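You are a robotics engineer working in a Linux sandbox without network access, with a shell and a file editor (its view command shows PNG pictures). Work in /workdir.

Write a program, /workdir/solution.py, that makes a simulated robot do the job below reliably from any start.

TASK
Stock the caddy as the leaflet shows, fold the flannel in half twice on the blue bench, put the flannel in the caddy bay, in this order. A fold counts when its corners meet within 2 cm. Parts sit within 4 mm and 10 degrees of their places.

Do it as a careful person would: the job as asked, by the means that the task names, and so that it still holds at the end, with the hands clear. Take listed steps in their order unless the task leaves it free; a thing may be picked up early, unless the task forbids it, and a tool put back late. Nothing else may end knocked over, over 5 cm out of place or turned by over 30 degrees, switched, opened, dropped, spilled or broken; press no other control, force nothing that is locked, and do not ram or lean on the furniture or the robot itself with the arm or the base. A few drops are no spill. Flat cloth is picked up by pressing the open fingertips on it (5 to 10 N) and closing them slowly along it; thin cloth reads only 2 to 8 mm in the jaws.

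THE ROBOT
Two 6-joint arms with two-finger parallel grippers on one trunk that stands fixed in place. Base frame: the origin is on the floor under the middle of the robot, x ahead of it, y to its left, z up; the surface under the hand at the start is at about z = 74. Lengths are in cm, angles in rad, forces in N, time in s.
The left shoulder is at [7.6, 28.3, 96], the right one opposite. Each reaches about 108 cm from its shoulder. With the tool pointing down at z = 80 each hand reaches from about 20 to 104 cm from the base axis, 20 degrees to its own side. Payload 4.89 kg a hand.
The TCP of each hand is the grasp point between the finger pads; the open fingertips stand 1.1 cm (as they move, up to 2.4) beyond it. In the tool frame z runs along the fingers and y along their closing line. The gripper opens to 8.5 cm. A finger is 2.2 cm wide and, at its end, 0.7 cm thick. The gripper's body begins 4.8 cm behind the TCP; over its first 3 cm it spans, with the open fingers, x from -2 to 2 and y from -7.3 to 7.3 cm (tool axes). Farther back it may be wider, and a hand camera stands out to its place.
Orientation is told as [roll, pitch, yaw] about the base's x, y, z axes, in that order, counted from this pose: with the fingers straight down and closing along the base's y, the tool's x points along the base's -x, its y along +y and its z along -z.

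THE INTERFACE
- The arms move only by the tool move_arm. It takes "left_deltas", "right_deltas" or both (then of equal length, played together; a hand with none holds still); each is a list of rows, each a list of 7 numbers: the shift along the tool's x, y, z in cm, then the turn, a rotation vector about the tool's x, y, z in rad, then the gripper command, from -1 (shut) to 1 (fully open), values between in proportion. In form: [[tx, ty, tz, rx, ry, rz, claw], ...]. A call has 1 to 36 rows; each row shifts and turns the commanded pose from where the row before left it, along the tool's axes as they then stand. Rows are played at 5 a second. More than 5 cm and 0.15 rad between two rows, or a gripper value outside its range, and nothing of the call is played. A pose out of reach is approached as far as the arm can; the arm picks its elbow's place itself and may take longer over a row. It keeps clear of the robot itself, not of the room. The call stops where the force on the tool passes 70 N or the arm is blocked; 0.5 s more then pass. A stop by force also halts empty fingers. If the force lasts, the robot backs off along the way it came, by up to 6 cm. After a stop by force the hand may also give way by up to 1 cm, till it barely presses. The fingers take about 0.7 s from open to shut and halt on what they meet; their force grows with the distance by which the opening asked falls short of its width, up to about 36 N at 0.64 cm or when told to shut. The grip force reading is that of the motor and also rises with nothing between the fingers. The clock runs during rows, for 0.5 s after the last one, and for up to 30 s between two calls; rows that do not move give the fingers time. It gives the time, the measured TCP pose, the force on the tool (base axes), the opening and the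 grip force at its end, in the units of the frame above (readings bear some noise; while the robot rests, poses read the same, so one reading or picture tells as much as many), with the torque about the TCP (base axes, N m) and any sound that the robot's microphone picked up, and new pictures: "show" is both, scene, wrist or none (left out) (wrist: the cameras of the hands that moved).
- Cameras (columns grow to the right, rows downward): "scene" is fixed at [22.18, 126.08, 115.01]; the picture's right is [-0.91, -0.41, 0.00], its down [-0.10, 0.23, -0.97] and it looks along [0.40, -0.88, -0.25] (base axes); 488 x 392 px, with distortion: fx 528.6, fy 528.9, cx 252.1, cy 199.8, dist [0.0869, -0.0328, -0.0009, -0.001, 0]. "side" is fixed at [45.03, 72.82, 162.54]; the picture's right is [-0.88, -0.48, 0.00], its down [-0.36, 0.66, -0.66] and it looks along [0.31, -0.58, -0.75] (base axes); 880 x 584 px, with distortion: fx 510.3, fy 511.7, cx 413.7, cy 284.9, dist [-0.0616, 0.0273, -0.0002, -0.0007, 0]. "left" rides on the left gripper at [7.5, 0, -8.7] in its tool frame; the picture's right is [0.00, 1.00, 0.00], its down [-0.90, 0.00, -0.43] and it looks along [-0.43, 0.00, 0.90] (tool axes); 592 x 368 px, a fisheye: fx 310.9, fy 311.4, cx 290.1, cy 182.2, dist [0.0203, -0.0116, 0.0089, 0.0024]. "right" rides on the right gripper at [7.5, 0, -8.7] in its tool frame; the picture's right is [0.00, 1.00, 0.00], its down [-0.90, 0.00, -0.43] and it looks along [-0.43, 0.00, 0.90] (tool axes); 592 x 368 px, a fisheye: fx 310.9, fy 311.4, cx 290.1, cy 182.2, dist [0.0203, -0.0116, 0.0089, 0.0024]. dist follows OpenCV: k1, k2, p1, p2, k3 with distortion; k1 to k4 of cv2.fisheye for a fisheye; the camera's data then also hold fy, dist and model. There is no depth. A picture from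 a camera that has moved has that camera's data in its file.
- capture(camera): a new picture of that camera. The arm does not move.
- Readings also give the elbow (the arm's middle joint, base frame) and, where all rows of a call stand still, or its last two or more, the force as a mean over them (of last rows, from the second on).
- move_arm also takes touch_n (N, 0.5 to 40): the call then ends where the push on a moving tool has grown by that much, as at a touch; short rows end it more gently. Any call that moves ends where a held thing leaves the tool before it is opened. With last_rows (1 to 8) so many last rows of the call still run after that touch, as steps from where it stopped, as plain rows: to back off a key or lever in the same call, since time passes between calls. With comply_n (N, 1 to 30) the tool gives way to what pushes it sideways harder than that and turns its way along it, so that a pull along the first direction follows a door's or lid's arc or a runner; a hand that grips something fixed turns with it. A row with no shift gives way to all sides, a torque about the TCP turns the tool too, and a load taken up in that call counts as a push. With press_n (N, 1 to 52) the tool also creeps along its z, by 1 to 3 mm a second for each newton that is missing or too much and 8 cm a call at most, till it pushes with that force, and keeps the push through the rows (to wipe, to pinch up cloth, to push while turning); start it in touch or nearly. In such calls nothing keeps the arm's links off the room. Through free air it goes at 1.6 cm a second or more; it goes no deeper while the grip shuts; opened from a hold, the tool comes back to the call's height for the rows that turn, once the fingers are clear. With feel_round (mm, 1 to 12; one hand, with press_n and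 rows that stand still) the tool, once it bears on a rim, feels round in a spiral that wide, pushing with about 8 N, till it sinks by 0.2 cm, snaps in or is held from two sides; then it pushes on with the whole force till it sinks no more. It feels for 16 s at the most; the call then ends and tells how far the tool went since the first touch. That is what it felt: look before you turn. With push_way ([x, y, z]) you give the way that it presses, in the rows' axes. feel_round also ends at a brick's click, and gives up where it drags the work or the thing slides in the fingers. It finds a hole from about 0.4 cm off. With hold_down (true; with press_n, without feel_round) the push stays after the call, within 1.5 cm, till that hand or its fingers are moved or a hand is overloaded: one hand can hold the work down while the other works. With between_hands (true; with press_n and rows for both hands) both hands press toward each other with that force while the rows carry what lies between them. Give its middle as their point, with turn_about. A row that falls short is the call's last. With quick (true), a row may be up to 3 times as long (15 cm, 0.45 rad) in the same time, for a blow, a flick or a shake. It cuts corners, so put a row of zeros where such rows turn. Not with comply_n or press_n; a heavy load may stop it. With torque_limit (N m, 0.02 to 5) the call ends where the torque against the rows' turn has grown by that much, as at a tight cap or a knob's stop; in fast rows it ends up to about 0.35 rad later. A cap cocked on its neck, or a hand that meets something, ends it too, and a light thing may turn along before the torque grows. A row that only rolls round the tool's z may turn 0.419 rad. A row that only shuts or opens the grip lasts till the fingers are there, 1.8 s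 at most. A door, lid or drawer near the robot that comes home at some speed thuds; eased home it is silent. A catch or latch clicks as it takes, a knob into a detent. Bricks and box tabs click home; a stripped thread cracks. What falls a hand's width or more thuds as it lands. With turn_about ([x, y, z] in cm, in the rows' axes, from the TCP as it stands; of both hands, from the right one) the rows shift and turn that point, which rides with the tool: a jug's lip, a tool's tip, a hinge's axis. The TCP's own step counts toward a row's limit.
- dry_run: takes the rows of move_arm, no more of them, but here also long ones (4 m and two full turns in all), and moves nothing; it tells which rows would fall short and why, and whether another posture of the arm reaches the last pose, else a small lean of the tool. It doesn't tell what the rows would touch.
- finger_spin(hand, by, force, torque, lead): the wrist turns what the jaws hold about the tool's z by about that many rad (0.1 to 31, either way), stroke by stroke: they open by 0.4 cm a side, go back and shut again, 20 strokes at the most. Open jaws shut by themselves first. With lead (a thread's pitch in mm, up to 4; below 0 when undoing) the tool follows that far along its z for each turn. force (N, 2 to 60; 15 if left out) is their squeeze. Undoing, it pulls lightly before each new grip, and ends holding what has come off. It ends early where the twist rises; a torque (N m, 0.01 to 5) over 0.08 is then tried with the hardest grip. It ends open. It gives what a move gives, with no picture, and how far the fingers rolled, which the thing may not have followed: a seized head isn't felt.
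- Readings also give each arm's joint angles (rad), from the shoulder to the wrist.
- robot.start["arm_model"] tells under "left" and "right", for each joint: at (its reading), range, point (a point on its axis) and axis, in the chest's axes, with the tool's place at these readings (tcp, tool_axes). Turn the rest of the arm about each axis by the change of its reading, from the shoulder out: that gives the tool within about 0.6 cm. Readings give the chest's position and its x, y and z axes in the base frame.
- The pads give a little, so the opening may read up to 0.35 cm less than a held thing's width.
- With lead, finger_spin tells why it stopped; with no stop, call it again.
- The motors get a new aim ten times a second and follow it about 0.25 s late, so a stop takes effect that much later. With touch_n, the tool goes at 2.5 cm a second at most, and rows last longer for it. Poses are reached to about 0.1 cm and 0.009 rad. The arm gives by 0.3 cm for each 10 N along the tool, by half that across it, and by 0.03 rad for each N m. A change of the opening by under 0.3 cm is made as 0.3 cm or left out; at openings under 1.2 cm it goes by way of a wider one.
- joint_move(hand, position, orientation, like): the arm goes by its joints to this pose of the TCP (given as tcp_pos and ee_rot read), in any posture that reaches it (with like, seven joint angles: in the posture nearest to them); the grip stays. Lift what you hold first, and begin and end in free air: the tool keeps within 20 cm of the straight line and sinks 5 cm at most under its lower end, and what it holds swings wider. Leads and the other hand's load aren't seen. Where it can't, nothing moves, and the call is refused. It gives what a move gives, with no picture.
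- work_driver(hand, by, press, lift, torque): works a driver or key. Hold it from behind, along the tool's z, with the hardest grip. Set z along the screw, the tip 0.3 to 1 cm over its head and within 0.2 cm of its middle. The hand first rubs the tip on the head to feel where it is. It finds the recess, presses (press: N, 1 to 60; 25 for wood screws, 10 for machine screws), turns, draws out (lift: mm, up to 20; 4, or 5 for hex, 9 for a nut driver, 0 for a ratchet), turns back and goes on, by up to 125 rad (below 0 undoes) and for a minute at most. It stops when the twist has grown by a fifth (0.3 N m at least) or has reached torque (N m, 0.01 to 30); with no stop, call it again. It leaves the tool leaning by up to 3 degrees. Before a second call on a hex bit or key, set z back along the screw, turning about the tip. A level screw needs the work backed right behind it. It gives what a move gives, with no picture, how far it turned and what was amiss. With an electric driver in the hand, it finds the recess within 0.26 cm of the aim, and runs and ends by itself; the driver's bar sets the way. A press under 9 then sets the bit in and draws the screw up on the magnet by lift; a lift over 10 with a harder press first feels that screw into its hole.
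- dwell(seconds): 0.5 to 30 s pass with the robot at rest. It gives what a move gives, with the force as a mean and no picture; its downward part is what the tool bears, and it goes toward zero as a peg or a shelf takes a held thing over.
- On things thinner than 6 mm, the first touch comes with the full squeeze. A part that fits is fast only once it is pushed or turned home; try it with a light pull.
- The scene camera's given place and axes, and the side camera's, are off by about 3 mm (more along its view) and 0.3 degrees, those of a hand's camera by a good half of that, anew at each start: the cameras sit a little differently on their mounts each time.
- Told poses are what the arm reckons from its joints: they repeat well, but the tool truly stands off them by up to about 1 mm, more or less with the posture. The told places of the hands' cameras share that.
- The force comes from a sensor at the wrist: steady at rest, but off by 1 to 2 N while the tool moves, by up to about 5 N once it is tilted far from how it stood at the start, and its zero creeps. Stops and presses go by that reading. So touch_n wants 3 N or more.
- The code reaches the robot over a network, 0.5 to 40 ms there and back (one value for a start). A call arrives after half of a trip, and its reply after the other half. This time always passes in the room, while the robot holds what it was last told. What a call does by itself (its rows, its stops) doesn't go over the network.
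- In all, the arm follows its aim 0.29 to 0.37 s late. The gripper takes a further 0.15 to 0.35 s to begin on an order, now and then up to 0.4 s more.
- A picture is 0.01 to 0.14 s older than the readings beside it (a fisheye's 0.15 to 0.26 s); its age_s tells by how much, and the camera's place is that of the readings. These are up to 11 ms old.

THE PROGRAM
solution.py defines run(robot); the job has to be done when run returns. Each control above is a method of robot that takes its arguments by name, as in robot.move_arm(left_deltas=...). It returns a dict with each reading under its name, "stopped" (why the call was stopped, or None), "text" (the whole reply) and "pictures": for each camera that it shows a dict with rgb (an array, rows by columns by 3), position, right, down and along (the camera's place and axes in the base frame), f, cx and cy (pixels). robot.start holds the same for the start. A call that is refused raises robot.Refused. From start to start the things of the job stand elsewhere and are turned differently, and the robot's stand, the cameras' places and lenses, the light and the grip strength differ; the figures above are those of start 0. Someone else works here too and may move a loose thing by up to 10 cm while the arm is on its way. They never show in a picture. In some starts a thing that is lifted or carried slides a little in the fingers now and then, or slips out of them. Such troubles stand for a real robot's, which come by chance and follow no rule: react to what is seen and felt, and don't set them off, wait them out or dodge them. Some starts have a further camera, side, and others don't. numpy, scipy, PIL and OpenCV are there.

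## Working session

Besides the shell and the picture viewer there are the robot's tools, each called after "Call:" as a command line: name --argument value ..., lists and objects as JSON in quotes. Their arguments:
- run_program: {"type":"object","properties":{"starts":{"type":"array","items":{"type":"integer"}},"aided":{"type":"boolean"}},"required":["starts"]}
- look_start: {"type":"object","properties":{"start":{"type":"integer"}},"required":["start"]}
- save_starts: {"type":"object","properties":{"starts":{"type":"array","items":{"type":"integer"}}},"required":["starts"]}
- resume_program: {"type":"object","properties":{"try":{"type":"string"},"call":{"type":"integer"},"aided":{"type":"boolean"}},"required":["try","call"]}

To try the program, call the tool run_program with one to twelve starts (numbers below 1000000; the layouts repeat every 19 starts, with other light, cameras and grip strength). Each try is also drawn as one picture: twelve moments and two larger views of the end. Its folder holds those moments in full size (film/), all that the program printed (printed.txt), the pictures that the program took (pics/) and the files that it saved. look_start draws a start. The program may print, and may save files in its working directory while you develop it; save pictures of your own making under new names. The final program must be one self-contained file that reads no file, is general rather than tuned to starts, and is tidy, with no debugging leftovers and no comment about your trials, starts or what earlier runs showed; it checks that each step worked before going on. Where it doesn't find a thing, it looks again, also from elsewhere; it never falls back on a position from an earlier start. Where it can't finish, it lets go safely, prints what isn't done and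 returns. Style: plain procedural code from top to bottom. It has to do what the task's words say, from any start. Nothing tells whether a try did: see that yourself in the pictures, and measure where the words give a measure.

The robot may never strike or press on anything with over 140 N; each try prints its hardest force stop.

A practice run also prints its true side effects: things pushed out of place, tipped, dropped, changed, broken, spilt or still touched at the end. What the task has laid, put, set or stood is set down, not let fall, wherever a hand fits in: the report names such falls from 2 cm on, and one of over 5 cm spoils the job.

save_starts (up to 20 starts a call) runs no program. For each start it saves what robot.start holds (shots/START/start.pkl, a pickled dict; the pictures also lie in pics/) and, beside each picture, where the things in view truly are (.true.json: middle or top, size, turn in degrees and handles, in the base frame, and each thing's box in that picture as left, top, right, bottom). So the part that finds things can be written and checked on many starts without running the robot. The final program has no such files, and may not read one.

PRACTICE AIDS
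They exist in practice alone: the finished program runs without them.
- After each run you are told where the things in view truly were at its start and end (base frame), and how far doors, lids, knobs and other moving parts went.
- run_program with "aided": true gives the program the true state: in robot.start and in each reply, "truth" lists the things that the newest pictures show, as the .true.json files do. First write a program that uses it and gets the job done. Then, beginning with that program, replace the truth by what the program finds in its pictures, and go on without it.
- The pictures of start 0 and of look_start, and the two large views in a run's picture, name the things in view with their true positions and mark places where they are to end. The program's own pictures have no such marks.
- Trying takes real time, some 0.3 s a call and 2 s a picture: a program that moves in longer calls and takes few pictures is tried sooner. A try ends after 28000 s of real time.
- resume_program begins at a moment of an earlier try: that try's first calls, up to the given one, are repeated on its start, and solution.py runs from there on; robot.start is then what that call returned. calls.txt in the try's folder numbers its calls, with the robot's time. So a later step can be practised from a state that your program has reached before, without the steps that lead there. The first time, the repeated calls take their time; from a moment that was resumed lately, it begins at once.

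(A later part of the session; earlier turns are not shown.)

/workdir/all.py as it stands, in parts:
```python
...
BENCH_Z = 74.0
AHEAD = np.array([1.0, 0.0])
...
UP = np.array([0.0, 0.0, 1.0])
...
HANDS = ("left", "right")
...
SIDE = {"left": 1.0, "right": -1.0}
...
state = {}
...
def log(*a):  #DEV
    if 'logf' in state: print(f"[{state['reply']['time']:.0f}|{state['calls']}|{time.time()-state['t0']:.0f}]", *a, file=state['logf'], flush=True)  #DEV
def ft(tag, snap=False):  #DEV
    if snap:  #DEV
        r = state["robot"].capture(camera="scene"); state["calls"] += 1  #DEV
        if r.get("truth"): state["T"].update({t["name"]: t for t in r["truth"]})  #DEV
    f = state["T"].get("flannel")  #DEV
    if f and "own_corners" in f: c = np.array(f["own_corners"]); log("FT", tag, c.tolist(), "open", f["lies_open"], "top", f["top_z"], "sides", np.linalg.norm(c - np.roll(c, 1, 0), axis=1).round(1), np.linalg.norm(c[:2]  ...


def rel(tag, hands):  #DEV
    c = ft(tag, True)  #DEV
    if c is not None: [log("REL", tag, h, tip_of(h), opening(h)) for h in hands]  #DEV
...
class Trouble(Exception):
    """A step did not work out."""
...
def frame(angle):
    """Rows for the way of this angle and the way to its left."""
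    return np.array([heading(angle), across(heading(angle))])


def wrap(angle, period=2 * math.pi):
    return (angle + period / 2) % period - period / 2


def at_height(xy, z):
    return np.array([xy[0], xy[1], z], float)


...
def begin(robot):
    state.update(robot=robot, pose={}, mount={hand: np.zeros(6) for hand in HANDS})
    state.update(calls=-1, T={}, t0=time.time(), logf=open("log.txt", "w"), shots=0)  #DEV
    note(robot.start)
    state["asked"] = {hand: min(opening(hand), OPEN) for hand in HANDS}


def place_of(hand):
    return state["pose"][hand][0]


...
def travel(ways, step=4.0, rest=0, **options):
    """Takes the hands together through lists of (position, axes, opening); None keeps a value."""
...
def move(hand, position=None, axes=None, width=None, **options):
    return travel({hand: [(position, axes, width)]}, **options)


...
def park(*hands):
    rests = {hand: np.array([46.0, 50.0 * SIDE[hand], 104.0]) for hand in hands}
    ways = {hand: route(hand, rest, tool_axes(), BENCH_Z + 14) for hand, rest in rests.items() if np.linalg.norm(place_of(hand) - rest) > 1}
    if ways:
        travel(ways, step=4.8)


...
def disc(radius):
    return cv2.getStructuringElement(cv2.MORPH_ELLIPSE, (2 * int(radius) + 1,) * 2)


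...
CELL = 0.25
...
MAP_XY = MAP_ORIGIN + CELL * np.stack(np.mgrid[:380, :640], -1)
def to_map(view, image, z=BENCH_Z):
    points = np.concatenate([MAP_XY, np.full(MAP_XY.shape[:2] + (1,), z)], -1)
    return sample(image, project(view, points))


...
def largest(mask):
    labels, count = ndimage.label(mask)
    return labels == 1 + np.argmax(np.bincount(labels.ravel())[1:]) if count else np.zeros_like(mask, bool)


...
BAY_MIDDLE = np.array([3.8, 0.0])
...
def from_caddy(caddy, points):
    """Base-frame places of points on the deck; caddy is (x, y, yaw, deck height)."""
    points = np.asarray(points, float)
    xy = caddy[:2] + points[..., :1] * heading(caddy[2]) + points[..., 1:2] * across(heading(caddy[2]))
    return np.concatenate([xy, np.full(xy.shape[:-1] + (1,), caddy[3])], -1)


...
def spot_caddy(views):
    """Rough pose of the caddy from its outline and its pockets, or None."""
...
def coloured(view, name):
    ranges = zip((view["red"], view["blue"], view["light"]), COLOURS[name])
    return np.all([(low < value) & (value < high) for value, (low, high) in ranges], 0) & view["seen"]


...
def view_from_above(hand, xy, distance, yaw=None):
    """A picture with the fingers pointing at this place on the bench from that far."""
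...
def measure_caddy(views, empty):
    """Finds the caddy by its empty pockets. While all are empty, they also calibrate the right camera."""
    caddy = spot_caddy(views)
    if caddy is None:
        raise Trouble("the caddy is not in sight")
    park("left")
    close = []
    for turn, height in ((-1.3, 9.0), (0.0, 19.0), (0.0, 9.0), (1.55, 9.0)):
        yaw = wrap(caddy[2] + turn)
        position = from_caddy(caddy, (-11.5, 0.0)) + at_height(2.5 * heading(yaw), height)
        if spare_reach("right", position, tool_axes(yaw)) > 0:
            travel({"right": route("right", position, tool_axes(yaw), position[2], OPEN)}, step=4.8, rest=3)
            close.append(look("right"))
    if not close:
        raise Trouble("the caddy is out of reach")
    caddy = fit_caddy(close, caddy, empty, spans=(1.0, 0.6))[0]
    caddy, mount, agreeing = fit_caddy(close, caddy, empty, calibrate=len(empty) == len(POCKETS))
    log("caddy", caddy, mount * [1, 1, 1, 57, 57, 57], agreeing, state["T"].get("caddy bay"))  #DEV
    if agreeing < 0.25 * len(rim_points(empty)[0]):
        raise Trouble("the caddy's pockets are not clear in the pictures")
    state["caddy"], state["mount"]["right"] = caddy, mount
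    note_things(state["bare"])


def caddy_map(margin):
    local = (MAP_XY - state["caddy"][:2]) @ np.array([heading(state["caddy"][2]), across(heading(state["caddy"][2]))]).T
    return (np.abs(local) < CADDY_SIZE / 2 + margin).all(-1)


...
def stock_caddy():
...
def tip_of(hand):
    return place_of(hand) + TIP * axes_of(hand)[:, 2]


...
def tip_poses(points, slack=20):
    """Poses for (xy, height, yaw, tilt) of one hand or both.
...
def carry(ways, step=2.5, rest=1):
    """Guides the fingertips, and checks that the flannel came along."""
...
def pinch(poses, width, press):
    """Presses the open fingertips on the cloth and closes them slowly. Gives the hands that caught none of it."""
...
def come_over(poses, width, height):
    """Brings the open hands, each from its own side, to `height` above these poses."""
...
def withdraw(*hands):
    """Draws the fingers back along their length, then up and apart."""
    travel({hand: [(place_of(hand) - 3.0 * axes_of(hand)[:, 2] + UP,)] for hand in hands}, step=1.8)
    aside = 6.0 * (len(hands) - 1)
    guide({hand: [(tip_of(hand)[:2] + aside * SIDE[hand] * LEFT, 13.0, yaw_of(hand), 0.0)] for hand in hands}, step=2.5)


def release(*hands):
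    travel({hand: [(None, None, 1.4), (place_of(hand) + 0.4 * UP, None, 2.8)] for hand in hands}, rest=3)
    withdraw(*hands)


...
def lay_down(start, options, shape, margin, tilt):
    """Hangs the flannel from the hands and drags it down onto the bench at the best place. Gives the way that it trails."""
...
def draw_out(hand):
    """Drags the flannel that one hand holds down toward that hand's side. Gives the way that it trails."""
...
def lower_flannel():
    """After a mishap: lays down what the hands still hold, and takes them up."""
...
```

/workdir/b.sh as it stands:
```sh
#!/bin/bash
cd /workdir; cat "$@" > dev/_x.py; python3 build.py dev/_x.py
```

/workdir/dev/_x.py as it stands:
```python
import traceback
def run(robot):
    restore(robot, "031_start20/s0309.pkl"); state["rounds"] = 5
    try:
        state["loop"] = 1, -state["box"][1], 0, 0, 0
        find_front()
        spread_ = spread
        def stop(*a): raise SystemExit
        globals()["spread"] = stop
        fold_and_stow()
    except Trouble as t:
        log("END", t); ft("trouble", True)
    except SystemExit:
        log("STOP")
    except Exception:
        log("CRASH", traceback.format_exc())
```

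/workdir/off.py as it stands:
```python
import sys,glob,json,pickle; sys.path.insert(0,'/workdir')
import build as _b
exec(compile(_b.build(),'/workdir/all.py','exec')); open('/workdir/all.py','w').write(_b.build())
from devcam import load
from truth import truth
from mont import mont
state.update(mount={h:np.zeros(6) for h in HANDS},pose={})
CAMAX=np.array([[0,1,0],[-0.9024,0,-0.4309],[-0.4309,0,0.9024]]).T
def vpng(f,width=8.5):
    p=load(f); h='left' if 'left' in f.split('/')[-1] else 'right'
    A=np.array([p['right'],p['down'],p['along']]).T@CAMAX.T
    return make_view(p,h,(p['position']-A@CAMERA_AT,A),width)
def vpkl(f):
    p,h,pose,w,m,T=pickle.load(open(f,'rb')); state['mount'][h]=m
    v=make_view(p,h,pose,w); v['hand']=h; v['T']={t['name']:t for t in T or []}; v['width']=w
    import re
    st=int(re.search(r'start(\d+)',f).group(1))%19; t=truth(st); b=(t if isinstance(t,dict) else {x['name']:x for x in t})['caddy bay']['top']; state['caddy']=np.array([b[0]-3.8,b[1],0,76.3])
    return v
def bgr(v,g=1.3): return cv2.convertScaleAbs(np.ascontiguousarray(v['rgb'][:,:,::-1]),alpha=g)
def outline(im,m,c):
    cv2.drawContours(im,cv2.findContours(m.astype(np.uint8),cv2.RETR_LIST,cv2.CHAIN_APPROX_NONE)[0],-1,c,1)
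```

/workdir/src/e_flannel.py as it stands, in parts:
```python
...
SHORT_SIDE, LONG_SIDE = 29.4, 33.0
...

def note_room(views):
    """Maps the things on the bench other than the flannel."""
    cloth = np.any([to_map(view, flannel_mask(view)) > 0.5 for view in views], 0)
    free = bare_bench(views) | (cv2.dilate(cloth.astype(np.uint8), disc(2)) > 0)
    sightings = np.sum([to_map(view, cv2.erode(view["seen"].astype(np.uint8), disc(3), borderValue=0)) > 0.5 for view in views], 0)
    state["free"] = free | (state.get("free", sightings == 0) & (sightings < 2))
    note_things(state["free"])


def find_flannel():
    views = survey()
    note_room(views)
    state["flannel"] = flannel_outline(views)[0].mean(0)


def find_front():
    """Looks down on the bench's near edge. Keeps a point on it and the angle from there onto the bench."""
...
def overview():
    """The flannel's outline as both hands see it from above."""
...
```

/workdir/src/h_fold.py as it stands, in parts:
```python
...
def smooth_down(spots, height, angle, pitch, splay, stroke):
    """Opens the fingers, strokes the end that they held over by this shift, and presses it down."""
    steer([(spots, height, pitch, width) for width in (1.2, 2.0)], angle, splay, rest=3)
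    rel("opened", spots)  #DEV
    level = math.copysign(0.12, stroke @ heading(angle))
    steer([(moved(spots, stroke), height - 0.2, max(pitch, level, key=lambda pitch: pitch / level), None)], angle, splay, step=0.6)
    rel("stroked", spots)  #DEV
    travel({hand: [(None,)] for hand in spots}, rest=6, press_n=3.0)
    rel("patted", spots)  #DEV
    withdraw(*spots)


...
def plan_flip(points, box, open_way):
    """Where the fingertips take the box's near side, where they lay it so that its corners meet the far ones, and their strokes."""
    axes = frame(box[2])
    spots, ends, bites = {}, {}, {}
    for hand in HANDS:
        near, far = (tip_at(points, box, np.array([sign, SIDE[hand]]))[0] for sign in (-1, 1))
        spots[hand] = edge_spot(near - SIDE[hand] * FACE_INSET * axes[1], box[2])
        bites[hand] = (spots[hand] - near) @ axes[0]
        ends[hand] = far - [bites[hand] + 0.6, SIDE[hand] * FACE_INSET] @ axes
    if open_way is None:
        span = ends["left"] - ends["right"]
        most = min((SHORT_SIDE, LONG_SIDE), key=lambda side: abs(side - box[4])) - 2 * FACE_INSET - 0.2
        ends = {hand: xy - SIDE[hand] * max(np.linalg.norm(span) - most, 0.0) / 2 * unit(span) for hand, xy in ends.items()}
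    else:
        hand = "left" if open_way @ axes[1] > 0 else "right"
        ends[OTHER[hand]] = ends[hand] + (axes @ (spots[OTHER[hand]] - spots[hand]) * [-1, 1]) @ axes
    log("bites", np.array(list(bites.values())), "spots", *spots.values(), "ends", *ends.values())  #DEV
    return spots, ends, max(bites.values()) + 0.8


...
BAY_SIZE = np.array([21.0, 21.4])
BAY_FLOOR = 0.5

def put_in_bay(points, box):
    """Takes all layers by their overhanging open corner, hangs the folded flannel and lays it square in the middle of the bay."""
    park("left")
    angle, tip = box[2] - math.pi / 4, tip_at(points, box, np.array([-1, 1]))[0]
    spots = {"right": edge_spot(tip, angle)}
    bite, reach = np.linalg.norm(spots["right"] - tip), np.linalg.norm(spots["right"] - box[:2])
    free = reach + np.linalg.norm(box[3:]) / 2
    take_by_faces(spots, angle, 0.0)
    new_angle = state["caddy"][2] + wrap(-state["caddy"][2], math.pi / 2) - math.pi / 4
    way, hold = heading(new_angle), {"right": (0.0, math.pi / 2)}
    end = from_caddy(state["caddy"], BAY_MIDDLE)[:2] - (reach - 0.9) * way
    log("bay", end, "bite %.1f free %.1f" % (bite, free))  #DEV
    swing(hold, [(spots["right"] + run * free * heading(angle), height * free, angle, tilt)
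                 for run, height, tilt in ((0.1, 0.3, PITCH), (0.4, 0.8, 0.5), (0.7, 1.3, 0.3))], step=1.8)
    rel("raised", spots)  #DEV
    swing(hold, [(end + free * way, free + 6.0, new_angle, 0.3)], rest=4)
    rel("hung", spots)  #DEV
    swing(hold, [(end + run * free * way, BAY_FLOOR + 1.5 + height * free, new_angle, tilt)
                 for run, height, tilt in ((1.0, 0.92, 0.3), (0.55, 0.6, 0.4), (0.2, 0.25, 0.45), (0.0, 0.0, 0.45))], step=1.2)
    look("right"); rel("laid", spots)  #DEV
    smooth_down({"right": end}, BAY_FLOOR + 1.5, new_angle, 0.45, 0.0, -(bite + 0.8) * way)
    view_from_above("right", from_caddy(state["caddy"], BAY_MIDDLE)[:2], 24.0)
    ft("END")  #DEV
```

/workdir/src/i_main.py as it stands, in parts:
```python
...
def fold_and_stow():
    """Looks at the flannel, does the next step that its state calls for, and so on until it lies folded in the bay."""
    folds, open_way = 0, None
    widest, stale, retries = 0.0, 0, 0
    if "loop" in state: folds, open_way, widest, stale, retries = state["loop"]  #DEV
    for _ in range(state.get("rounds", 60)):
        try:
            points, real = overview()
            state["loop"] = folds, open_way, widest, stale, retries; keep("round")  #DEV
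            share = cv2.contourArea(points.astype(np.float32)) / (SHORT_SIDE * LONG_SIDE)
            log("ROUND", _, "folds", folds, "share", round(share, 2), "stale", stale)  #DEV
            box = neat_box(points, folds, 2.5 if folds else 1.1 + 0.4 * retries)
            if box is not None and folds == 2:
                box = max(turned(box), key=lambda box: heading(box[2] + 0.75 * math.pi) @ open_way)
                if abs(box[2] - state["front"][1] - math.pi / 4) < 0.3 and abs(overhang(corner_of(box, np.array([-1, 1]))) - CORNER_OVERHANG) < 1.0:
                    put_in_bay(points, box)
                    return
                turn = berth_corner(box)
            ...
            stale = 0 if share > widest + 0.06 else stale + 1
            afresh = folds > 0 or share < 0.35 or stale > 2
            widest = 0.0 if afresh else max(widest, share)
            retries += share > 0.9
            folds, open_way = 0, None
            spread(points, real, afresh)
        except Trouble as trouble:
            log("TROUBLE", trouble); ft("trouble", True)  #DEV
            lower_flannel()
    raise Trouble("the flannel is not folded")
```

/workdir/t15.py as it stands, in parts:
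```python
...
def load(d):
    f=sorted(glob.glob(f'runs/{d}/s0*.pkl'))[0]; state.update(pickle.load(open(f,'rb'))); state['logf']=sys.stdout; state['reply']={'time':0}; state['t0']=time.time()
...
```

```bash
cd /workdir; python3 - <<'E'
def sub(f,a,b,n=1):
    t=open(f).read(); assert t.count(a)>=1,(f,a); open(f,'w').write(t.replace(a,b,n))
f='src/h_fold.py'
sub(f,'''bites[hand] = (spots[hand] - near) @ axes[0]
        ends[hand] = far - [bites[hand] + 0.6,''','''bites[hand] = (spots[hand] - near) @ axes[0] + 0.7
        ends[hand] = far - [bites[hand] + 1.1,''')
sub(f,'''max(bites.values()) + 0.8''','''max(bites.values()) + 0.6''')
sub(f,'''    """Opens the fingers, strokes the end that they held over by this shift, and presses it down."""''','''    """Opens the fingers and strokes the end that they held over, by this shift."""''')
sub(f,'''    travel({hand: [(None,)] for hand in spots}, rest=6, press_n=3.0)
    rel("patted", spots)  #DEV
''','')
sub(f,'''-(bite + 0.8) * way)
    view_from_above("right", from_caddy(state["caddy"], BAY_MIDDLE)[:2], 24.0)
    ft("END")  #DEV
''','''-(bite + 0.8) * way)


def flannel_on_caddy():
    """Looks down into the caddy. Gives the flannel's points in and over it, from the bay's middle and in the caddy's axes."""
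    middle = from_caddy(state["caddy"], BAY_MIDDLE)[:2]
    view = view_from_above("right", middle + 3.0 * AHEAD, 22.0, 0.0)
    orange = to_map(view, coloured(view, "flannel") & (view["red"] > 0.63) & (view["blue"] < -0.8), BENCH_Z + 1.2) > 0.5
    cloth = largest(cv2.morphologyEx(orange.astype(np.uint8), cv2.MORPH_OPEN, disc(6)) > 0)
    return (MAP_XY[cloth & caddy_map(2.0)] - middle) @ frame(state["caddy"][2]).T


def press_in_bay(spot, width):
    """The pose that has the right hand's fingertips on the bay's floor at this place; the hand comes to 4 cm above it."""
    poses = tip_poses({"right": (from_caddy(state["caddy"], BAY_MIDDLE + spot)[:2], BAY_FLOOR, 0.0, 0.0)}, slack=0)
    come_over(poses, width, 4.0)
    return poses


def centre_in_bay():
    """Checks that the folded flannel lies in the bay, and slides it to the middle where it is near a wall."""
    for _ in range(3):
        cloth = flannel_on_caddy()
        log("INBAY", len(cloth) * CELL ** 2, cloth.min(0, initial=99), cloth.max(0, initial=-99)); ft("inbay")  #DEV
        if not 0.75 < len(cloth) * CELL ** 2 / (SHORT_SIDE * LONG_SIDE / 4) < 1.3:
            break
        offset = (cloth.min(0) + cloth.max(0)) / 2
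        if (np.abs(cloth) < BAY_SIZE / 2).all() and np.linalg.norm(offset) < 2.0:
            return
        (position, axes), = press_in_bay(offset, 6.0).values()
        move("right", position - UP, axes, step=0.4, touch_n=3.0)
        travel({"right": [(None,), (place_of("right") - at_height(offset @ frame(state["caddy"][2]), 0.0),)]}, step=0.6, press_n=5.0)
        withdraw("right")
    raise Trouble("the flannel does not lie folded in the bay")


def fetch_back():
    """If the flannel has come down in the bay, pinches it up and lays it on the bench again."""
    cloth = flannel_on_caddy()
    within = cloth[(np.abs(cloth) < BAY_SIZE / 2 - [3.0, 5.5]).all(1)]
    log("FETCH", len(cloth), len(within))  #DEV
    if len(within) * CELL ** 2 > 10.0:
        if pinch(press_in_bay(within[np.linalg.norm(within - cloth.mean(0), axis=1).argmin()], 5.0), 5.0, 7.0):
            raise Trouble("the fingers did not catch the flannel")
        carry({"right": [(tip_of("right")[:2], 28.0, 0.0, 0.0)]})
        state["inward", "right"] = math.pi / 2
        draw_out("right")
        release("right")
''')
sub('src/e_flannel.py','''    note_room(views)
    ft("overview")  #DEV
''','''    caddy = spot_caddy(views)
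    if caddy is not None and np.linalg.norm((caddy - state["caddy"])[:2]) > 2.0:
        log("CADDYMOVED", caddy, state["caddy"])  #DEV
        state["caddy"] = caddy
    note_room(views)
    ft("overview")  #DEV
''')
f='src/i_main.py'
sub(f,'''    widest, stale, retries = 0.0, 0, 0
''','''    widest, stale, retries = 0.0, 0, 0
    mishaps, fallen = 0, False
''')
sub(f,'''        try:
            points, real = overview()
''','''        try:
            if fallen:
                fetch_back()
            fallen = True
            points, real = overview()
            fallen = False
''')
sub(f,'''                    put_in_bay(points, box)
                    return''','''                    fallen = True
                    put_in_bay(points, box)
                    centre_in_bay()
                    return''')
sub(f,'''            lower_flannel()
''','''            lower_flannel()
            mishaps += 1
            if mishaps > 20:
                raise
''')
open(f,'a').write('''

def run(robot):
    begin(robot)
    undone = ["stock the caddy", "fold the flannel and put it in the bay"]
    try:
        stock_caddy()
        undone.pop(0)
        find_flannel()
        find_front()
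        fold_and_stow()
        undone.pop(0)
    except (Trouble, robot.Refused) as trouble:
        print(f"Stopped: {trouble}. Not done: {'; '.join(undone)}.")
        log("GAVEUP", trouble)  #DEV
    park(*HANDS)
    ft("END", True)  #DEV
''')
E
cat > dev/m4.py <<'E'
import traceback
real_run = run
def run(robot):
    state["rounds"] = 16
    try:
        real_run(robot)
    except Exception:
        log("CRASH", traceback.format_exc())
E
cat > t22.py <<'E'
from t6 import *
import off,glob,time
off.log=lambda *a: print("   ",*a)
d='runs/037_start20'; state.update(pickle.load(open(d+'/s0363.pkl','rb'))); cad=state['caddy']
v=vpkl(d+'/v0386.pkl'); state['caddy']=cad; off.view_from_above=lambda *a: v
c=flannel_on_caddy(); print(len(c)*CELL**2,c.min(0),c.max(0),cad)
for d,n in (('037_start20',363),('037_start20',351),('031_start31',376),('031_start30',309),('031_start22',282),('031_start26',270),('031_start29',300)):
    vs=[vpkl(f'runs/{d}/v{x:04d}.pkl') for x in (n-1,n)]; t=time.time(); print(spot_caddy(vs),state['caddy'],round(time.time()-t,1))
# lay places
for s,n in ((30,309),(31,376),(20,284),(26,270),(23,407),(29,300)):
    state.update(pickle.load(open(f'runs/031_start{s}/s{n:04d}.pkl','rb'))); b=state['T']['blue bench']; state['front']=np.array([b['top'][0]-34.85,0]),0.0
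    print(s,'front',state['front'][0][0],'yc',b['top'][1])
    off.hang=off.swing=lambda *a,**k: None
    for name,half,shape,margin,dirs in (('whole',12.5,((-2.0,30.0),(15.6,)*2,0.0),1.0,(0,)),('whole',12.5,((-2.0,30.0),(15.6,)*2,0.0),1.0,(1,)),('part',9,((-2.0,30.0),(15.6,)*2,2.6),2.5,(0,)),('part',9,((-2.0,30.0),(15.6,)*2,-2.6),2.5,(1,)),('diag',15,((-2.0,4.0,25.0),(21.0,20.0,6.0),0.0),3.5,(0,1))):
        opts=[]
        for k in dirs:
            sg=1-2*k; hold={h:(sg*SIDE[h]*half,-SIDE[h]*math.pi/2-k*math.pi) for h in HANDS}
            opts+=[(-2.5*abs(sl),hold,k*math.pi,k*math.pi+sl) for sl in (0,-.25,.25,-.5,.5)]
        t=time.time(); print(name,end=''); lay_down(np.zeros(2),opts,shape,margin,0.5)
    for h in HANDS:
        hold={h:(0.0,math.pi/2)}; tw=math.pi/2
        print(h,end=''); lay_down(np.zeros(2),[(sl,hold,0,wrap(math.pi+SIDE[h]*sl+tw)-tw) for sl in (1.6,1.3,1.0,0.7)],((0.0,24.0,38.5),(3.0,9.0,5.0),0.0),4.0,0.2)
E
python3 t22.py 2>&1 | cut -c1-150
```

```text
246.625 [-8.69 -8.95] [7.8 8.8] [ 77.39 -38.3    0.    76.3 ]
[ 78.  -38.    0.   76.3] [ 77.4 -38.2   0.   76.3] 0.4
[ 77.5 -38.    0.   76.3] [ 77.4 -38.2   0.   76.3] 0.4
[ 87.5 -33.5   0.   76.3] [ 87.4 -33.2   0.   76.3] 0.4
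[ 72.5 -33.    0.   76.3] [ 72.4 -33.2   0.   76.3] 0.3
[ 86.5  -33.5   -1.57  76.3 ] [ 82.4 -38.2   0.   76.3] 0.4
None [ 82.4 -43.2   0.   76.3] 0.4
[ 94.5  -37.    -3.14  76.3 ] [ 87.4 -38.2   0.   76.3] 0.4
30 front 49.85 yc 0.3
whole    place [54. -5.] angle 0.00 room 1.4 inside 2.8 strain 0.07 3
whole    place [82. -5.] angle 3.14 room 1.4 inside 2.8 strain 0.19 6
part    place [64.  1.] angle 0.00 room 2.5 inside 12.8 strain 0.14 10
part    place [82. -2.] angle 3.14 room 1.5 inside 2.8 strain 0.19 23
diag    place [82.  2.] angle 3.14 room 3.0 inside 7.8 strain 0.13 25
left    place [68. 21.] angle -1.54 room 4.1 inside 10.7 strain 0.09 5
right    place [ 70. -17.] angle 1.54 room 4.3 inside 12.7 strain 0.11 4
31 front 64.85 yc 0.3
whole    place [68.  0.] angle 0.00 room 2.9 inside 2.0 strain 0.16 6
whole    place [96.  0.] angle 3.14 room 2.9 inside 2.0 strain 0.56 44
part    place [68. -3.] angle 0.00 room 3.3 inside 2.0 strain 0.19 6
part    place [96.  0.] angle 3.14 room 3.0 inside 2.0 strain 0.59 28
diag    place [91.  3.] angle 3.14 room 3.5 inside 2.0 strain 0.40 69
left    place [85. 21.] angle -1.84 room 4.8 inside 5.9 strain 0.10 11
right    place [ 84. -17.] angle 1.54 room 4.2 inside 12.2 strain 0.20 11
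20 front 54.85 yc -4.7
whole    place [59. -9.] angle 0.00 room 1.1 inside 2.5 strain 0.11 4
whole    place [87. -9.] angle 3.14 room 1.1 inside 2.5 strain 0.38 26
part    place [ 59. -12.] angle 0.00 room 1.5 inside 2.5 strain 0.14 11
part    place [87. -7.] angle 3.14 room 1.8 inside 2.5 strain 0.40 47
diag    place [70.  4.] angle 0.00 room 3.5 inside 13.5 strain 0.15 17
left    place [78. 18.] angle -1.84 room 4.3 inside 8.4 strain 0.08 12
right    place [ 75. -22.] angle 1.54 room 4.1 inside 12.4 strain 0.11 7
26 front 59.85 yc -9.7
whole    place [73.  3.] angle 0.00 room 1.2 inside 11.5 strain 0.24 43
whole    place [ 92. -15.] angle 3.14 room 1.4 inside 2.8 strain 0.62 126
part    place [ 72. -18.] angle 0.50 room 1.4 inside 2.3 strain 0.23 126
part    place [102.   3.] angle 3.14 room 2.2 inside 12.5 strain 0.88 126
diag    place [76.  0.] angle 0.00 room 4.2 inside 14.5 strain 0.19 48
left    place [80. 19.] angle -1.54 room 4.1 inside 12.7 strain 0.16 20
right    place [ 81. -25.] angle 1.54 room 4.4 inside 13.7 strain 0.13 25
23 front 49.85 yc 0.3
whole    place [54. -5.] angle 0.00 room 1.4 inside 2.2 strain 0.07 3
whole    place [82. -5.] angle 3.14 room 1.4 inside 2.2 strain 0.19 8
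part    place [54. -7.] angle 0.00 room 1.3 inside 2.2 strain 0.09 12
part    place [82. -2.] angle 3.14 room 1.5 inside 2.2 strain 0.19 15
diag    place [85.  3.] angle 3.14 room 3.6 inside 10.2 strain 0.24 29
left    place [72. 21.] angle -1.84 room 4.0 inside 7.4 strain 0.04 5
right    place [ 71. -15.] angle 1.54 room 4.2 inside 13.2 strain 0.13 11
29 front 64.85 yc -4.7
whole    place [ 68. -10.] angle 0.00 room 1.1 inside 2.2 strain 0.20 21
whole    place [ 96. -10.] angle 3.14 room 1.1 inside 2.2 strain 0.67 124
part    place [ 68. -12.] angle 0.00 room 1.3 inside 2.2 strain 0.23 73
part    place [96. -7.] angle 3.14 room 1.5 inside 2.2 strain 0.70 126
diag    place [80.  0.] angle 0.00 room 3.8 inside 14.2 strain 0.25 64
left    place [87. 17.] angle -1.84 room 4.0 inside 8.1 strain 0.12 19
right    place [ 85. -21.] angle 1.54 room 4.0 inside 13.2 strain 0.18 15
```

```bash
cd /workdir && python3 - <<'E'
def sub(f,a,b,n=1):
    t=open(f).read(); assert t.count(a)>=1,(f,a); open(f,'w').write(t.replace(a,b,n))
sub('src/e_flannel.py','''    caddy = spot_caddy(views)
    if caddy is not None and np.linalg.norm((caddy - state["caddy"])[:2]) > 2.0:
        log("CADDYMOVED", caddy, state["caddy"])  #DEV
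        state["caddy"] = caddy
''','')
f='src/h_fold.py'
sub(f,'''def put_in_bay(''','''def check_caddy():
    """Looks whether the caddy still stands where it did, and follows it if not."""
    caddy = spot_caddy([view_from_above("right", state["caddy"][:2] + 10.0 * AHEAD, 26.0, 0.0)])
    log("CADDY", caddy, state["caddy"])  #DEV
    if caddy is not None and 2.0 < np.linalg.norm((caddy - state["caddy"])[:2]) < 12.0 and abs(wrap(caddy[2] - state["caddy"][2])) < 0.5:
        state["caddy"] = caddy


def put_in_bay(''')
sub(f,'''    park("left")
    angle, tip''','''    park("left")
    check_caddy()
    angle, tip''')
E
./b.sh dev/m4.py; cp -r src src_old7
```

```text
(no output)
```

Call:
run_program --starts '[32,33,34,35,36,37,38,39,40,41,45,48]' --aided true

```text
start 32: the program ran to its end; ended at 1583 s after 708 calls; force stops 0; side effects: none; picture: runs/038_start32/film.png
truly, at the start (base frame, cm): cream jar middle [80.7, 41.8, 76.3], turned 13.0 degrees; welt brush middle [70.9, 20.7, 75.9], turned 7.0 degrees; suede eraser middle [74.4, 44.9, 75.7], turned 68.0 degrees; white dauber middle [77.8, 29.5, 76.9], turned -99.0 degrees; red dauber middle [83.2, -6.0, 76.9], turned 71.0 degrees; flannel middle [98.1, 18.3, 75.9], its own corners [[106.6, 24.9, 74.8], [100.8, 16.2, 74.1], [100.7, 13.9, 75.1], [90.9, 26.4, 74.1]], 26% lying open; blue bench top [99.7, -4.7, 74.0], turned -90.0 degrees; caddy bay top [91.2, -38.2, 74.5], turned -90.0 degrees; dauber block middle [72.2, 12.3, 75.0], turned -90.0 degrees
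truly, at the end (base frame, cm): cream jar middle [75.9, -30.3, 76.8], turned 13.0 degrees; welt brush middle [77.6, -39.2, 76.4], turned -90.0 degrees; suede eraser middle [74.0, -39.3, 76.2], turned 90.0 degrees; white dauber middle [74.1, -46.8, 77.3], turned -133.0 degrees; red dauber middle [77.8, -46.7, 77.3], turned 93.0 degrees; flannel middle [73.6, -7.5, 74.6], its own corners [[88.5, -3.1, 74.6], [72.4, -26.6, 75.7], [85.2, -11.4, 74.1], [71.9, 4.7, 75.2]], 50% lying open; blue bench top [99.7, -4.7, 74.0], turned -90.0 degrees; caddy bay top [91.2, -38.2, 74.5], turned -90.0 degrees
Stopped: the flannel is not folded. Not done: fold the flannel and put it in the bay.

start 33: the program ran to its end; ended at 764 s after 429 calls; force stops 0; side effects: none; picture: runs/038_start33/film.png
truly, at the start (base frame, cm): cream jar middle [75.0, 46.2, 76.3], turned -120.0 degrees; welt brush middle [82.5, -6.5, 75.9], turned 64.0 degrees; suede eraser middle [70.9, 28.3, 75.7], turned 81.0 degrees; white dauber middle [65.3, 21.8, 76.9], turned -8.0 degrees; red dauber middle [92.6, 42.8, 76.9], turned -17.0 degrees; flannel middle [88.2, 16.8, 76.0], its own corners [[97.0, 23.4, 76.9], [90.8, 15.5, 74.1], [91.3, 6.1, 77.2], [82.4, 25.6, 74.1]], 25% lying open; blue bench top [94.7, -4.7, 74.0], turned -90.0 degrees; caddy bay top [86.2, -38.2, 74.5], turned -90.0 degrees; shine caddy middle [82.4, -38.2, 75.5], turned -90.0 degrees; dauber block middle [67.2, 12.3, 75.0], turned -90.0 degrees; laces middle [72.2, 71.5, 74.9], turned -85.0 degrees
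truly, at the end (base frame, cm): cream jar middle [70.9, -30.5, 76.8], turned -137.0 degrees; welt brush middle [72.8, -39.5, 76.4], turned 90.0 degrees; suede eraser middle [68.9, -39.4, 76.2], turned 90.0 degrees; white dauber middle [69.1, -46.9, 77.3], turned -23.0 degrees; red dauber middle [72.9, -46.9, 77.3], turned -46.0 degrees; flannel middle [86.1, -37.4, 75.0], its own corners [[78.2, -30.5, 74.9], [78.9, -30.6, 76.3], [78.2, -30.0, 74.7], [78.3, -31.3, 74.8]], 26% lying open; blue bench top [94.7, -4.7, 74.0], turned -90.0 degrees; caddy bay top [86.2, -38.2, 74.5], turned -90.0 degrees; laces middle [72.2, 71.5, 74.9], turned -85.0 degrees

start 34: the program ran to its end; ended at 457 s after 307 calls; force stops 0; side effects: none; picture: runs/038_start34/film.png
truly, at the start (base frame, cm): cream jar middle [66.6, 46.7, 76.3], turned 123.0 degrees; welt brush middle [62.5, 26.8, 75.9], turned -154.0 degrees; suede eraser middle [78.2, 50.4, 75.7], turned -119.0 degrees; white dauber middle [61.8, -3.5, 76.9], turned -75.0 degrees; red dauber middle [76.9, 4.2, 76.9], turned 144.0 degrees; flannel middle [86.7, 34.5, 76.2], its own corners [[91.0, 42.5, 78.1], [91.2, 33.8, 74.1], [90.3, 29.0, 76.8], [81.1, 39.4, 74.1]], 26% lying open; blue bench top [89.7, 0.3, 74.0], turned -90.0 degrees; caddy bay top [81.2, -33.2, 74.5], turned -90.0 degrees; dauber block middle [62.2, 17.3, 75.0], turned -90.0 degrees
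truly, at the end (base frame, cm): cream jar middle [66.0, -25.4, 76.8], turned 93.0 degrees; welt brush middle [64.2, 0.0, 75.9], turned 180.0 degrees; suede eraser middle [78.2, 50.4, 75.7], turned -119.0 degrees; white dauber middle [61.8, -3.5, 76.9], turned -75.0 degrees; red dauber middle [76.9, 4.2, 76.9], turned 144.0 degrees; flannel middle [86.7, 34.5, 76.2], its own corners [[91.0, 42.5, 78.1], [91.2, 33.8, 74.1], [90.3, 29.0, 76.8], [81.1, 39.4, 74.1]], 26% lying open; blue bench top [89.7, 0.3, 74.0], turned -90.0 degrees; caddy bay top [81.2, -33.2, 74.5], turned -90.0 degrees; shine caddy middle [77.4, -33.2, 75.5], turned -90.0 degrees; laces middle [67.2, 76.5, 74.9], turned -85.0 degrees
Stopped: the brush is not in the caddy. Not done: stock the caddy; fold the flannel and put it in the bay.

start 35: the program ran to its end; ended at 716 s after 405 calls; force stops 0; side effects: none; picture: runs/038_start35/film.png
truly, at the start (base frame, cm): cream jar middle [78.9, -8.3, 76.3], turned 176.0 degrees; welt brush middle [60.3, 28.1, 75.9], turned -101.0 degrees; suede eraser middle [70.1, 34.6, 75.7], turned -122.0 degrees; white dauber middle [75.9, 28.7, 76.9], turned 124.0 degrees; red dauber middle [62.8, 18.8, 76.9], turned -24.0 degrees; flannel middle [88.7, 15.5, 76.0], its own corners [[93.8, 23.1, 77.9], [93.1, 14.1, 74.1], [93.6, 5.9, 77.0], [81.4, 21.3, 74.1]], 22% lying open; blue bench top [89.7, -9.7, 74.0], turned -90.0 degrees; caddy bay top [81.2, -43.2, 74.5], turned -90.0 degrees; dauber block middle [62.2, 7.3, 75.0], turned -90.0 degrees; shine caddy middle [77.4, -43.2, 75.5], turned -90.0 degrees
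truly, at the end (base frame, cm): cream jar middle [65.9, -35.4, 76.8], turned 161.0 degrees; welt brush middle [67.6, -44.4, 76.4], turned -90.0 degrees; suede eraser middle [64.0, -44.4, 76.2], turned -90.0 degrees; white dauber middle [64.0, -51.9, 77.3], turned 95.0 degrees; red dauber middle [67.8, -51.9, 77.3], turned -49.0 degrees; flannel middle [80.2, -43.4, 74.9], its own corners [[73.5, -35.0, 74.6], [73.4, -36.2, 75.3], [73.1, -35.8, 75.2], [73.1, -35.1, 75.2]], 27% lying open; blue bench top [89.7, -9.7, 74.0], turned -90.0 degrees; caddy bay top [81.2, -43.2, 74.5], turned -90.0 degrees; laces middle [67.2, 66.5, 74.9], turned -85.0 degrees; shine caddy middle [77.4, -43.2, 75.5], turned -90.0 degrees; glue middle [67.2, 76.0, 74.9], turned -85.0 degrees

start 36: the program ran to its end; ended at 1164 s after 609 calls; force stops 0; side effects: none; picture: runs/038_start36/film.png
truly, at the start (base frame, cm): cream jar middle [74.6, 52.7, 76.3], turned -26.0 degrees; welt brush middle [68.0, 43.5, 75.9], turned 108.0 degrees; suede eraser middle [63.5, 27.5, 75.7], turned 46.0 degrees; white dauber middle [70.5, 22.1, 76.9], turned 94.0 degrees; red dauber middle [76.8, 45.1, 76.9], turned 48.0 degrees; flannel middle [88.5, 28.0, 76.0], its own corners [[95.5, 37.2, 75.6], [92.8, 27.5, 74.1], [96.1, 17.4, 75.4], [80.2, 33.2, 74.1]], 26% lying open; blue bench top [89.7, 0.3, 74.0], turned -90.0 degrees; caddy bay top [81.2, -33.2, 74.5], turned -90.0 degrees; dauber block middle [62.2, 17.3, 75.0], turned -90.0 degrees; shine caddy middle [77.5, -33.2, 75.5], turned -90.0 degrees
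truly, at the end (base frame, cm): cream jar middle [65.9, -25.3, 76.8], turned -64.0 degrees; welt brush middle [67.7, -34.3, 76.4], turned 90.0 degrees; suede eraser middle [64.0, -34.2, 76.2], turned -90.0 degrees; white dauber middle [63.9, -41.8, 77.3], turned 101.0 degrees; red dauber middle [67.8, -41.9, 77.3], turned 19.0 degrees; flannel middle [74.3, -2.9, 74.3], its own corners [[87.4, -20.1, 75.3], [60.0, -17.6, 75.5], [61.1, 12.0, 76.5], [85.5, 10.1, 77.0]], 95% lying open; blue bench top [89.7, 0.3, 74.0], turned -90.0 degrees; caddy bay top [81.2, -33.2, 74.5], turned -90.0 degrees; shine caddy middle [77.5, -33.2, 75.5], turned -90.0 degrees; dauber block middle [62.2, 17.3, 75.0], turned -90.0 degrees; laces middle [67.2, 76.5, 74.9], turned -85.0 degrees
Stopped: the flannel is not folded. Not done: fold the flannel and put it in the bay.

start 37: the program ran to its end; ended at 988 s after 534 calls; force stops 0; side effects: none; picture: runs/038_start37/film.png
truly, at the start (base frame, cm): cream jar middle [64.0, 38.2, 76.3], turned -58.0 degrees; welt brush middle [86.0, 49.4, 75.9], turned -24.0 degrees; suede eraser middle [63.3, 30.8, 75.7], turned 31.0 degrees; white dauber middle [81.1, 13.6, 76.9], turned -17.0 degrees; red dauber middle [75.5, 34.9, 76.9], turned 109.0 degrees; flannel middle [90.0, 30.4, 75.8], its own corners [[94.4, 39.1, 77.5], [96.0, 29.0, 74.1], [97.1, 19.9, 76.8], [85.7, 33.5, 74.1]], 30% lying open; blue bench top [89.7, 0.3, 74.0], turned -90.0 degrees; caddy bay top [81.2, -33.2, 74.5], turned -90.0 degrees; dauber block middle [62.2, 17.3, 75.0], turned -90.0 degrees; shine caddy middle [77.4, -33.2, 75.5], turned -90.0 degrees
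truly, at the end (base frame, cm): cream jar middle [66.0, -25.5, 76.8], turned -74.0 degrees; welt brush middle [67.8, -34.4, 76.4], turned -90.0 degrees; suede eraser middle [64.0, -34.4, 76.2], turned 90.0 degrees; white dauber middle [64.1, -41.8, 77.3], turned -32.0 degrees; red dauber middle [67.8, -41.8, 77.3], turned 81.0 degrees; flannel middle [67.1, -4.6, 74.1], its own corners [[82.2, 11.7, 74.1], [54.2, 11.2, 73.2], [52.8, -21.0, 71.7], [81.3, -20.8, 74.2]], 97% lying open; blue bench top [89.7, 0.3, 74.0], turned -90.0 degrees; caddy bay top [81.2, -33.2, 74.5], turned -90.0 degrees; shine caddy middle [77.4, -33.2, 75.5], turned -90.0 degrees; dauber block middle [62.2, 17.3, 75.0], turned -90.0 degrees
Stopped: the flannel is not folded. Not done: fold the flannel and put it in the bay.

start 38: the program ran to its end; ended at 822 s after 460 calls; force stops 0; side effects: none; picture: runs/038_start38/film.png
truly, at the start (base frame, cm): cream jar middle [77.6, 42.9, 76.3], turned -107.0 degrees; welt brush middle [89.7, 31.7, 75.9], turned -58.0 degrees; suede eraser middle [73.2, 13.4, 75.7], turned 69.0 degrees; white dauber middle [62.6, 19.9, 76.9], turned -127.0 degrees; red dauber middle [77.7, 27.4, 76.9], turned 180.0 degrees; flannel middle [91.1, 15.1, 75.8], its own corners [[97.4, 22.6, 74.4], [95.0, 13.3, 74.1], [95.9, 4.3, 76.1], [80.1, 21.1, 74.1]], 28% lying open; blue bench top [94.7, -9.7, 74.0], turned -90.0 degrees; caddy bay top [86.2, -43.2, 74.5], turned -90.0 degrees; dauber block middle [67.2, 7.3, 75.0], turned -90.0 degrees; shine caddy middle [82.4, -43.2, 75.5], turned -90.0 degrees
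truly, at the end (base frame, cm): cream jar middle [70.8, -35.3, 76.8], turned -122.0 degrees; welt brush middle [72.7, -44.3, 76.4], turned -90.0 degrees; suede eraser middle [68.9, -44.2, 76.2], turned 90.0 degrees; white dauber middle [68.9, -51.8, 77.3], turned -142.0 degrees; red dauber middle [72.8, -51.8, 77.3], turned 151.0 degrees; flannel middle [86.0, -42.0, 75.0], its own corners [[78.0, -34.9, 74.8], [78.9, -34.8, 75.5], [78.9, -34.8, 75.7], [79.1, -36.3, 74.6]], 26% lying open; blue bench top [94.7, -9.7, 74.0], turned -90.0 degrees; caddy bay top [86.2, -43.2, 74.5], turned -90.0 degrees; laces middle [72.2, 66.5, 74.9], turned -85.0 degrees

start 39: the program ran to its end; ended at 170 s after 133 calls; force stops 0; side effects: none; picture: runs/038_start39/film.png
truly, at the start (base frame, cm): cream jar middle [62.1, 40.6, 76.3], turned -107.0 degrees; welt brush middle [63.0, 31.6, 75.9], turned -71.0 degrees; suede eraser middle [87.3, 38.1, 75.7], turned -105.0 degrees; white dauber middle [64.5, 19.8, 76.9], turned 90.0 degrees; red dauber middle [76.9, 3.0, 76.9], turned 136.0 degrees; flannel middle [87.3, 19.4, 76.3], its own corners [[94.9, 27.5, 76.5], [90.5, 17.7, 74.1], [92.4, 9.9, 77.1], [80.1, 23.9, 74.1]], 26% lying open; blue bench top [89.7, -4.7, 74.0], turned -90.0 degrees; caddy bay top [81.2, -38.2, 74.5], turned -90.0 degrees; dauber block middle [62.2, 12.3, 75.0], turned -90.0 degrees; laces middle [67.2, 71.5, 74.9], turned -85.0 degrees; nail tin middle [77.2, 71.5, 74.8], turned -90.0 degrees
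truly, at the end (base frame, cm): cream jar middle [62.1, 40.6, 76.3], turned -107.0 degrees; welt brush middle [63.0, 31.6, 75.9], turned -71.0 degrees; suede eraser middle [87.3, 38.1, 75.7], turned -105.0 degrees; white dauber middle [64.5, 19.8, 76.9], turned 90.0 degrees; red dauber middle [76.9, 3.0, 76.9], turned 136.0 degrees; flannel middle [87.3, 19.4, 76.3], its own corners [[94.9, 27.5, 76.5], [90.5, 17.7, 74.1], [92.4, 9.9, 77.1], [80.1, 23.9, 74.1]], 26% lying open; blue bench top [89.7, -4.7, 74.0], turned -90.0 degrees; caddy bay top [81.2, -38.2, 74.5], turned -90.0 degrees; laces middle [67.2, 71.5, 74.9], turned -85.0 degrees; shine caddy middle [77.4, -38.2, 75.5], turned -90.0 degrees
Stopped: the jar is not in sight. Not done: stock the caddy; fold the flannel and put it in the bay.

start 40: the program ran to its end; ended at 209 s after 114 calls; force stops 0; side effects: none; picture: runs/038_start40/film.png
truly, at the start (base frame, cm): cream jar middle [74.0, 41.1, 76.3], turned -98.0 degrees; welt brush middle [63.6, 42.3, 75.9], turned 80.0 degrees; suede eraser middle [84.0, 29.5, 75.7], turned 106.0 degrees; white dauber middle [64.5, 23.6, 76.9], turned -138.0 degrees; red dauber middle [72.5, 29.5, 76.9], turned 75.0 degrees; flannel middle [85.1, 15.5, 75.8], its own corners [[93.5, 23.2, 75.6], [88.7, 13.6, 74.1], [84.8, 4.0, 79.2], [77.6, 22.0, 74.1]], 28% lying open; blue bench top [89.7, -9.7, 74.0], turned -90.0 degrees; caddy bay top [81.2, -43.2, 74.5], turned -90.0 degrees; dauber block middle [62.2, 7.3, 75.0], turned -90.0 degrees; laces middle [67.2, 66.5, 74.9], turned -85.0 degrees; shine caddy middle [77.4, -43.2, 75.5], turned -90.0 degrees
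truly, at the end (base frame, cm): cream jar middle [65.9, -35.4, 76.8], turned -116.0 degrees; welt brush middle [63.6, 42.3, 75.9], turned 80.0 degrees; suede eraser middle [84.0, 29.5, 75.7], turned 106.0 degrees; white dauber middle [64.5, 23.6, 76.9], turned -138.0 degrees; red dauber middle [72.5, 29.5, 76.9], turned 75.0 degrees; flannel middle [85.1, 15.5, 75.8], its own corners [[93.5, 23.2, 75.6], [88.7, 13.6, 74.1], [84.8, 4.0, 79.2], [77.6, 22.0, 74.1]], 28% lying open; blue bench top [89.7, -9.7, 74.0], turned -90.0 degrees; caddy bay top [81.2, -43.2, 74.5], turned -90.0 degrees; laces middle [67.2, 66.5, 74.9], turned -85.0 degrees; shine caddy middle [77.4, -43.2, 75.5], turned -90.0 degrees
Stopped: the fingers met something beside the brush. Not done: stock the caddy; fold the flannel and put it in the bay.

start 41: the program ran to its end; ended at 1444 s after 657 calls; force stops 0; side effects: none; picture: runs/038_start41/film.png
truly, at the start (base frame, cm): cream jar middle [83.5, 7.5, 76.3], turned 99.0 degrees; welt brush middle [75.2, 29.7, 75.9], turned -81.0 degrees; suede eraser middle [92.1, 49.5, 75.7], turned -81.0 degrees; white dauber middle [68.5, 35.9, 76.9], turned -30.0 degrees; red dauber middle [73.5, 3.4, 76.9], turned 169.0 degrees; flannel middle [94.5, 20.1, 76.0], its own corners [[104.7, 25.0, 75.9], [98.3, 17.6, 74.1], [93.8, 11.4, 78.2], [89.0, 27.5, 74.1]], 26% lying open; blue bench top [94.7, -4.7, 74.0], turned -90.0 degrees; caddy bay top [86.2, -38.2, 74.5], turned -90.0 degrees; dauber block middle [67.2, 12.3, 75.0], turned -90.0 degrees; shine caddy middle [82.4, -38.2, 75.5], turned -90.0 degrees
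truly, at the end (base frame, cm): cream jar middle [70.9, -30.4, 76.8], turned 83.0 degrees; welt brush middle [72.6, -39.3, 76.4], turned -90.0 degrees; suede eraser middle [68.9, -39.4, 76.2], turned -90.0 degrees; white dauber middle [69.0, -46.9, 77.3], turned -46.0 degrees; red dauber middle [72.9, -46.8, 77.3], turned 154.0 degrees; flannel middle [75.6, -9.6, 74.3], its own corners [[89.1, 7.7, 74.8], [63.2, 5.7, 74.1], [61.6, -25.7, 74.7], [88.5, -23.6, 74.1]], 93% lying open; blue bench top [94.7, -4.7, 74.0], turned -90.0 degrees; caddy bay top [86.2, -38.2, 74.5], turned -90.0 degrees; laces middle [72.2, 71.5, 74.9], turned -85.0 degrees
truly, parts that move: spares box inner wall turns from 90 (shut) to 0 (open) degrees: -0 at the start, -0 to -0 on the way, -0 at the end
Stopped: the flannel is not folded. Not done: fold the flannel and put it in the bay.

start 45: the program ran to its end; ended at 1256 s after 610 calls; force stops 0; side effects: none; picture: runs/038_start45/film.png
truly, at the start (base frame, cm): cream jar middle [71.7, 31.9, 76.3], turned -10.0 degrees; welt brush middle [84.9, 39.0, 75.9], turned 157.0 degrees; suede eraser middle [76.8, 23.5, 75.7], turned 119.0 degrees; white dauber middle [63.7, 17.5, 76.9], turned 159.0 degrees; red dauber middle [74.8, 0.1, 76.9], turned -2.0 degrees; flannel middle [87.9, 21.2, 76.1], its own corners [[97.9, 24.9, 74.1], [88.8, 18.2, 74.1], [86.0, 8.7, 76.6], [83.3, 29.4, 74.1]], 26% lying open; blue bench top [94.7, -9.7, 74.0], turned -90.0 degrees; caddy bay top [86.2, -43.2, 74.5], turned -90.0 degrees; dauber block middle [67.2, 7.3, 75.0], turned -90.0 degrees; shine caddy middle [82.4, -43.2, 75.5], turned -90.0 degrees
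truly, at the end (base frame, cm): cream jar middle [70.9, -35.3, 76.8], turned -27.0 degrees; welt brush middle [72.8, -44.3, 76.4], turned 90.0 degrees; suede eraser middle [69.0, -44.2, 76.2], turned 90.0 degrees; white dauber middle [68.9, -51.8, 77.3], turned 153.0 degrees; red dauber middle [72.8, -51.8, 77.3], turned -17.0 degrees; flannel middle [80.3, -15.3, 74.3], its own corners [[68.5, -31.9, 74.1], [93.1, -31.2, 74.1], [93.9, 1.4, 74.3], [65.8, -0.7, 74.1]], 88% lying open; blue bench top [94.7, -9.7, 74.0], turned -90.0 degrees; caddy bay top [86.2, -43.2, 74.5], turned -90.0 degrees; laces middle [72.2, 66.5, 74.9], turned -85.0 degrees
Stopped: the flannel is not folded. Not done: fold the flannel and put it in the bay.

start 48: the program ran to its end; ended at 1240 s after 596 calls; force stops 0; side effects: none; picture: runs/038_start48/film.png
truly, at the start (base frame, cm): cream jar middle [76.1, 26.5, 76.3], turned -112.0 degrees; welt brush middle [93.3, 42.0, 75.9], turned -109.0 degrees; suede eraser middle [87.9, -5.7, 75.7], turned -96.0 degrees; white dauber middle [74.0, 34.4, 76.9], turned -23.0 degrees; red dauber middle [75.0, 41.5, 76.9], turned -130.0 degrees; flannel middle [100.8, 19.8, 76.0], its own corners [[107.1, 28.5, 74.8], [103.4, 18.8, 74.1], [105.1, 10.9, 78.0], [92.0, 23.8, 74.1]], 26% lying open; blue bench top [99.7, -4.7, 74.0], turned -90.0 degrees; caddy bay top [91.2, -38.2, 74.5], turned -90.0 degrees; dauber block middle [72.2, 12.3, 75.0], turned -90.0 degrees
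truly, at the end (base frame, cm): cream jar middle [75.9, -30.4, 76.8], turned -128.0 degrees; welt brush middle [77.7, -39.4, 76.4], turned -91.0 degrees; suede eraser middle [73.9, -39.4, 76.2], turned -90.0 degrees; white dauber middle [74.0, -46.9, 77.3], turned -38.0 degrees; red dauber middle [77.9, -46.9, 77.3], turned -125.0 degrees; flannel middle [82.2, 0.5, 74.6], its own corners [[90.1, 4.5, 74.2], [76.6, 18.5, 75.4], [99.4, -2.2, 75.1], [77.2, -20.5, 74.4]], 60% lying open; blue bench top [99.7, -4.7, 74.0], turned -90.0 degrees; caddy bay top [91.2, -38.2, 74.5], turned -90.0 degrees
Stopped: the flannel is not folded. Not done: fold the flannel and put it in the bay.
```

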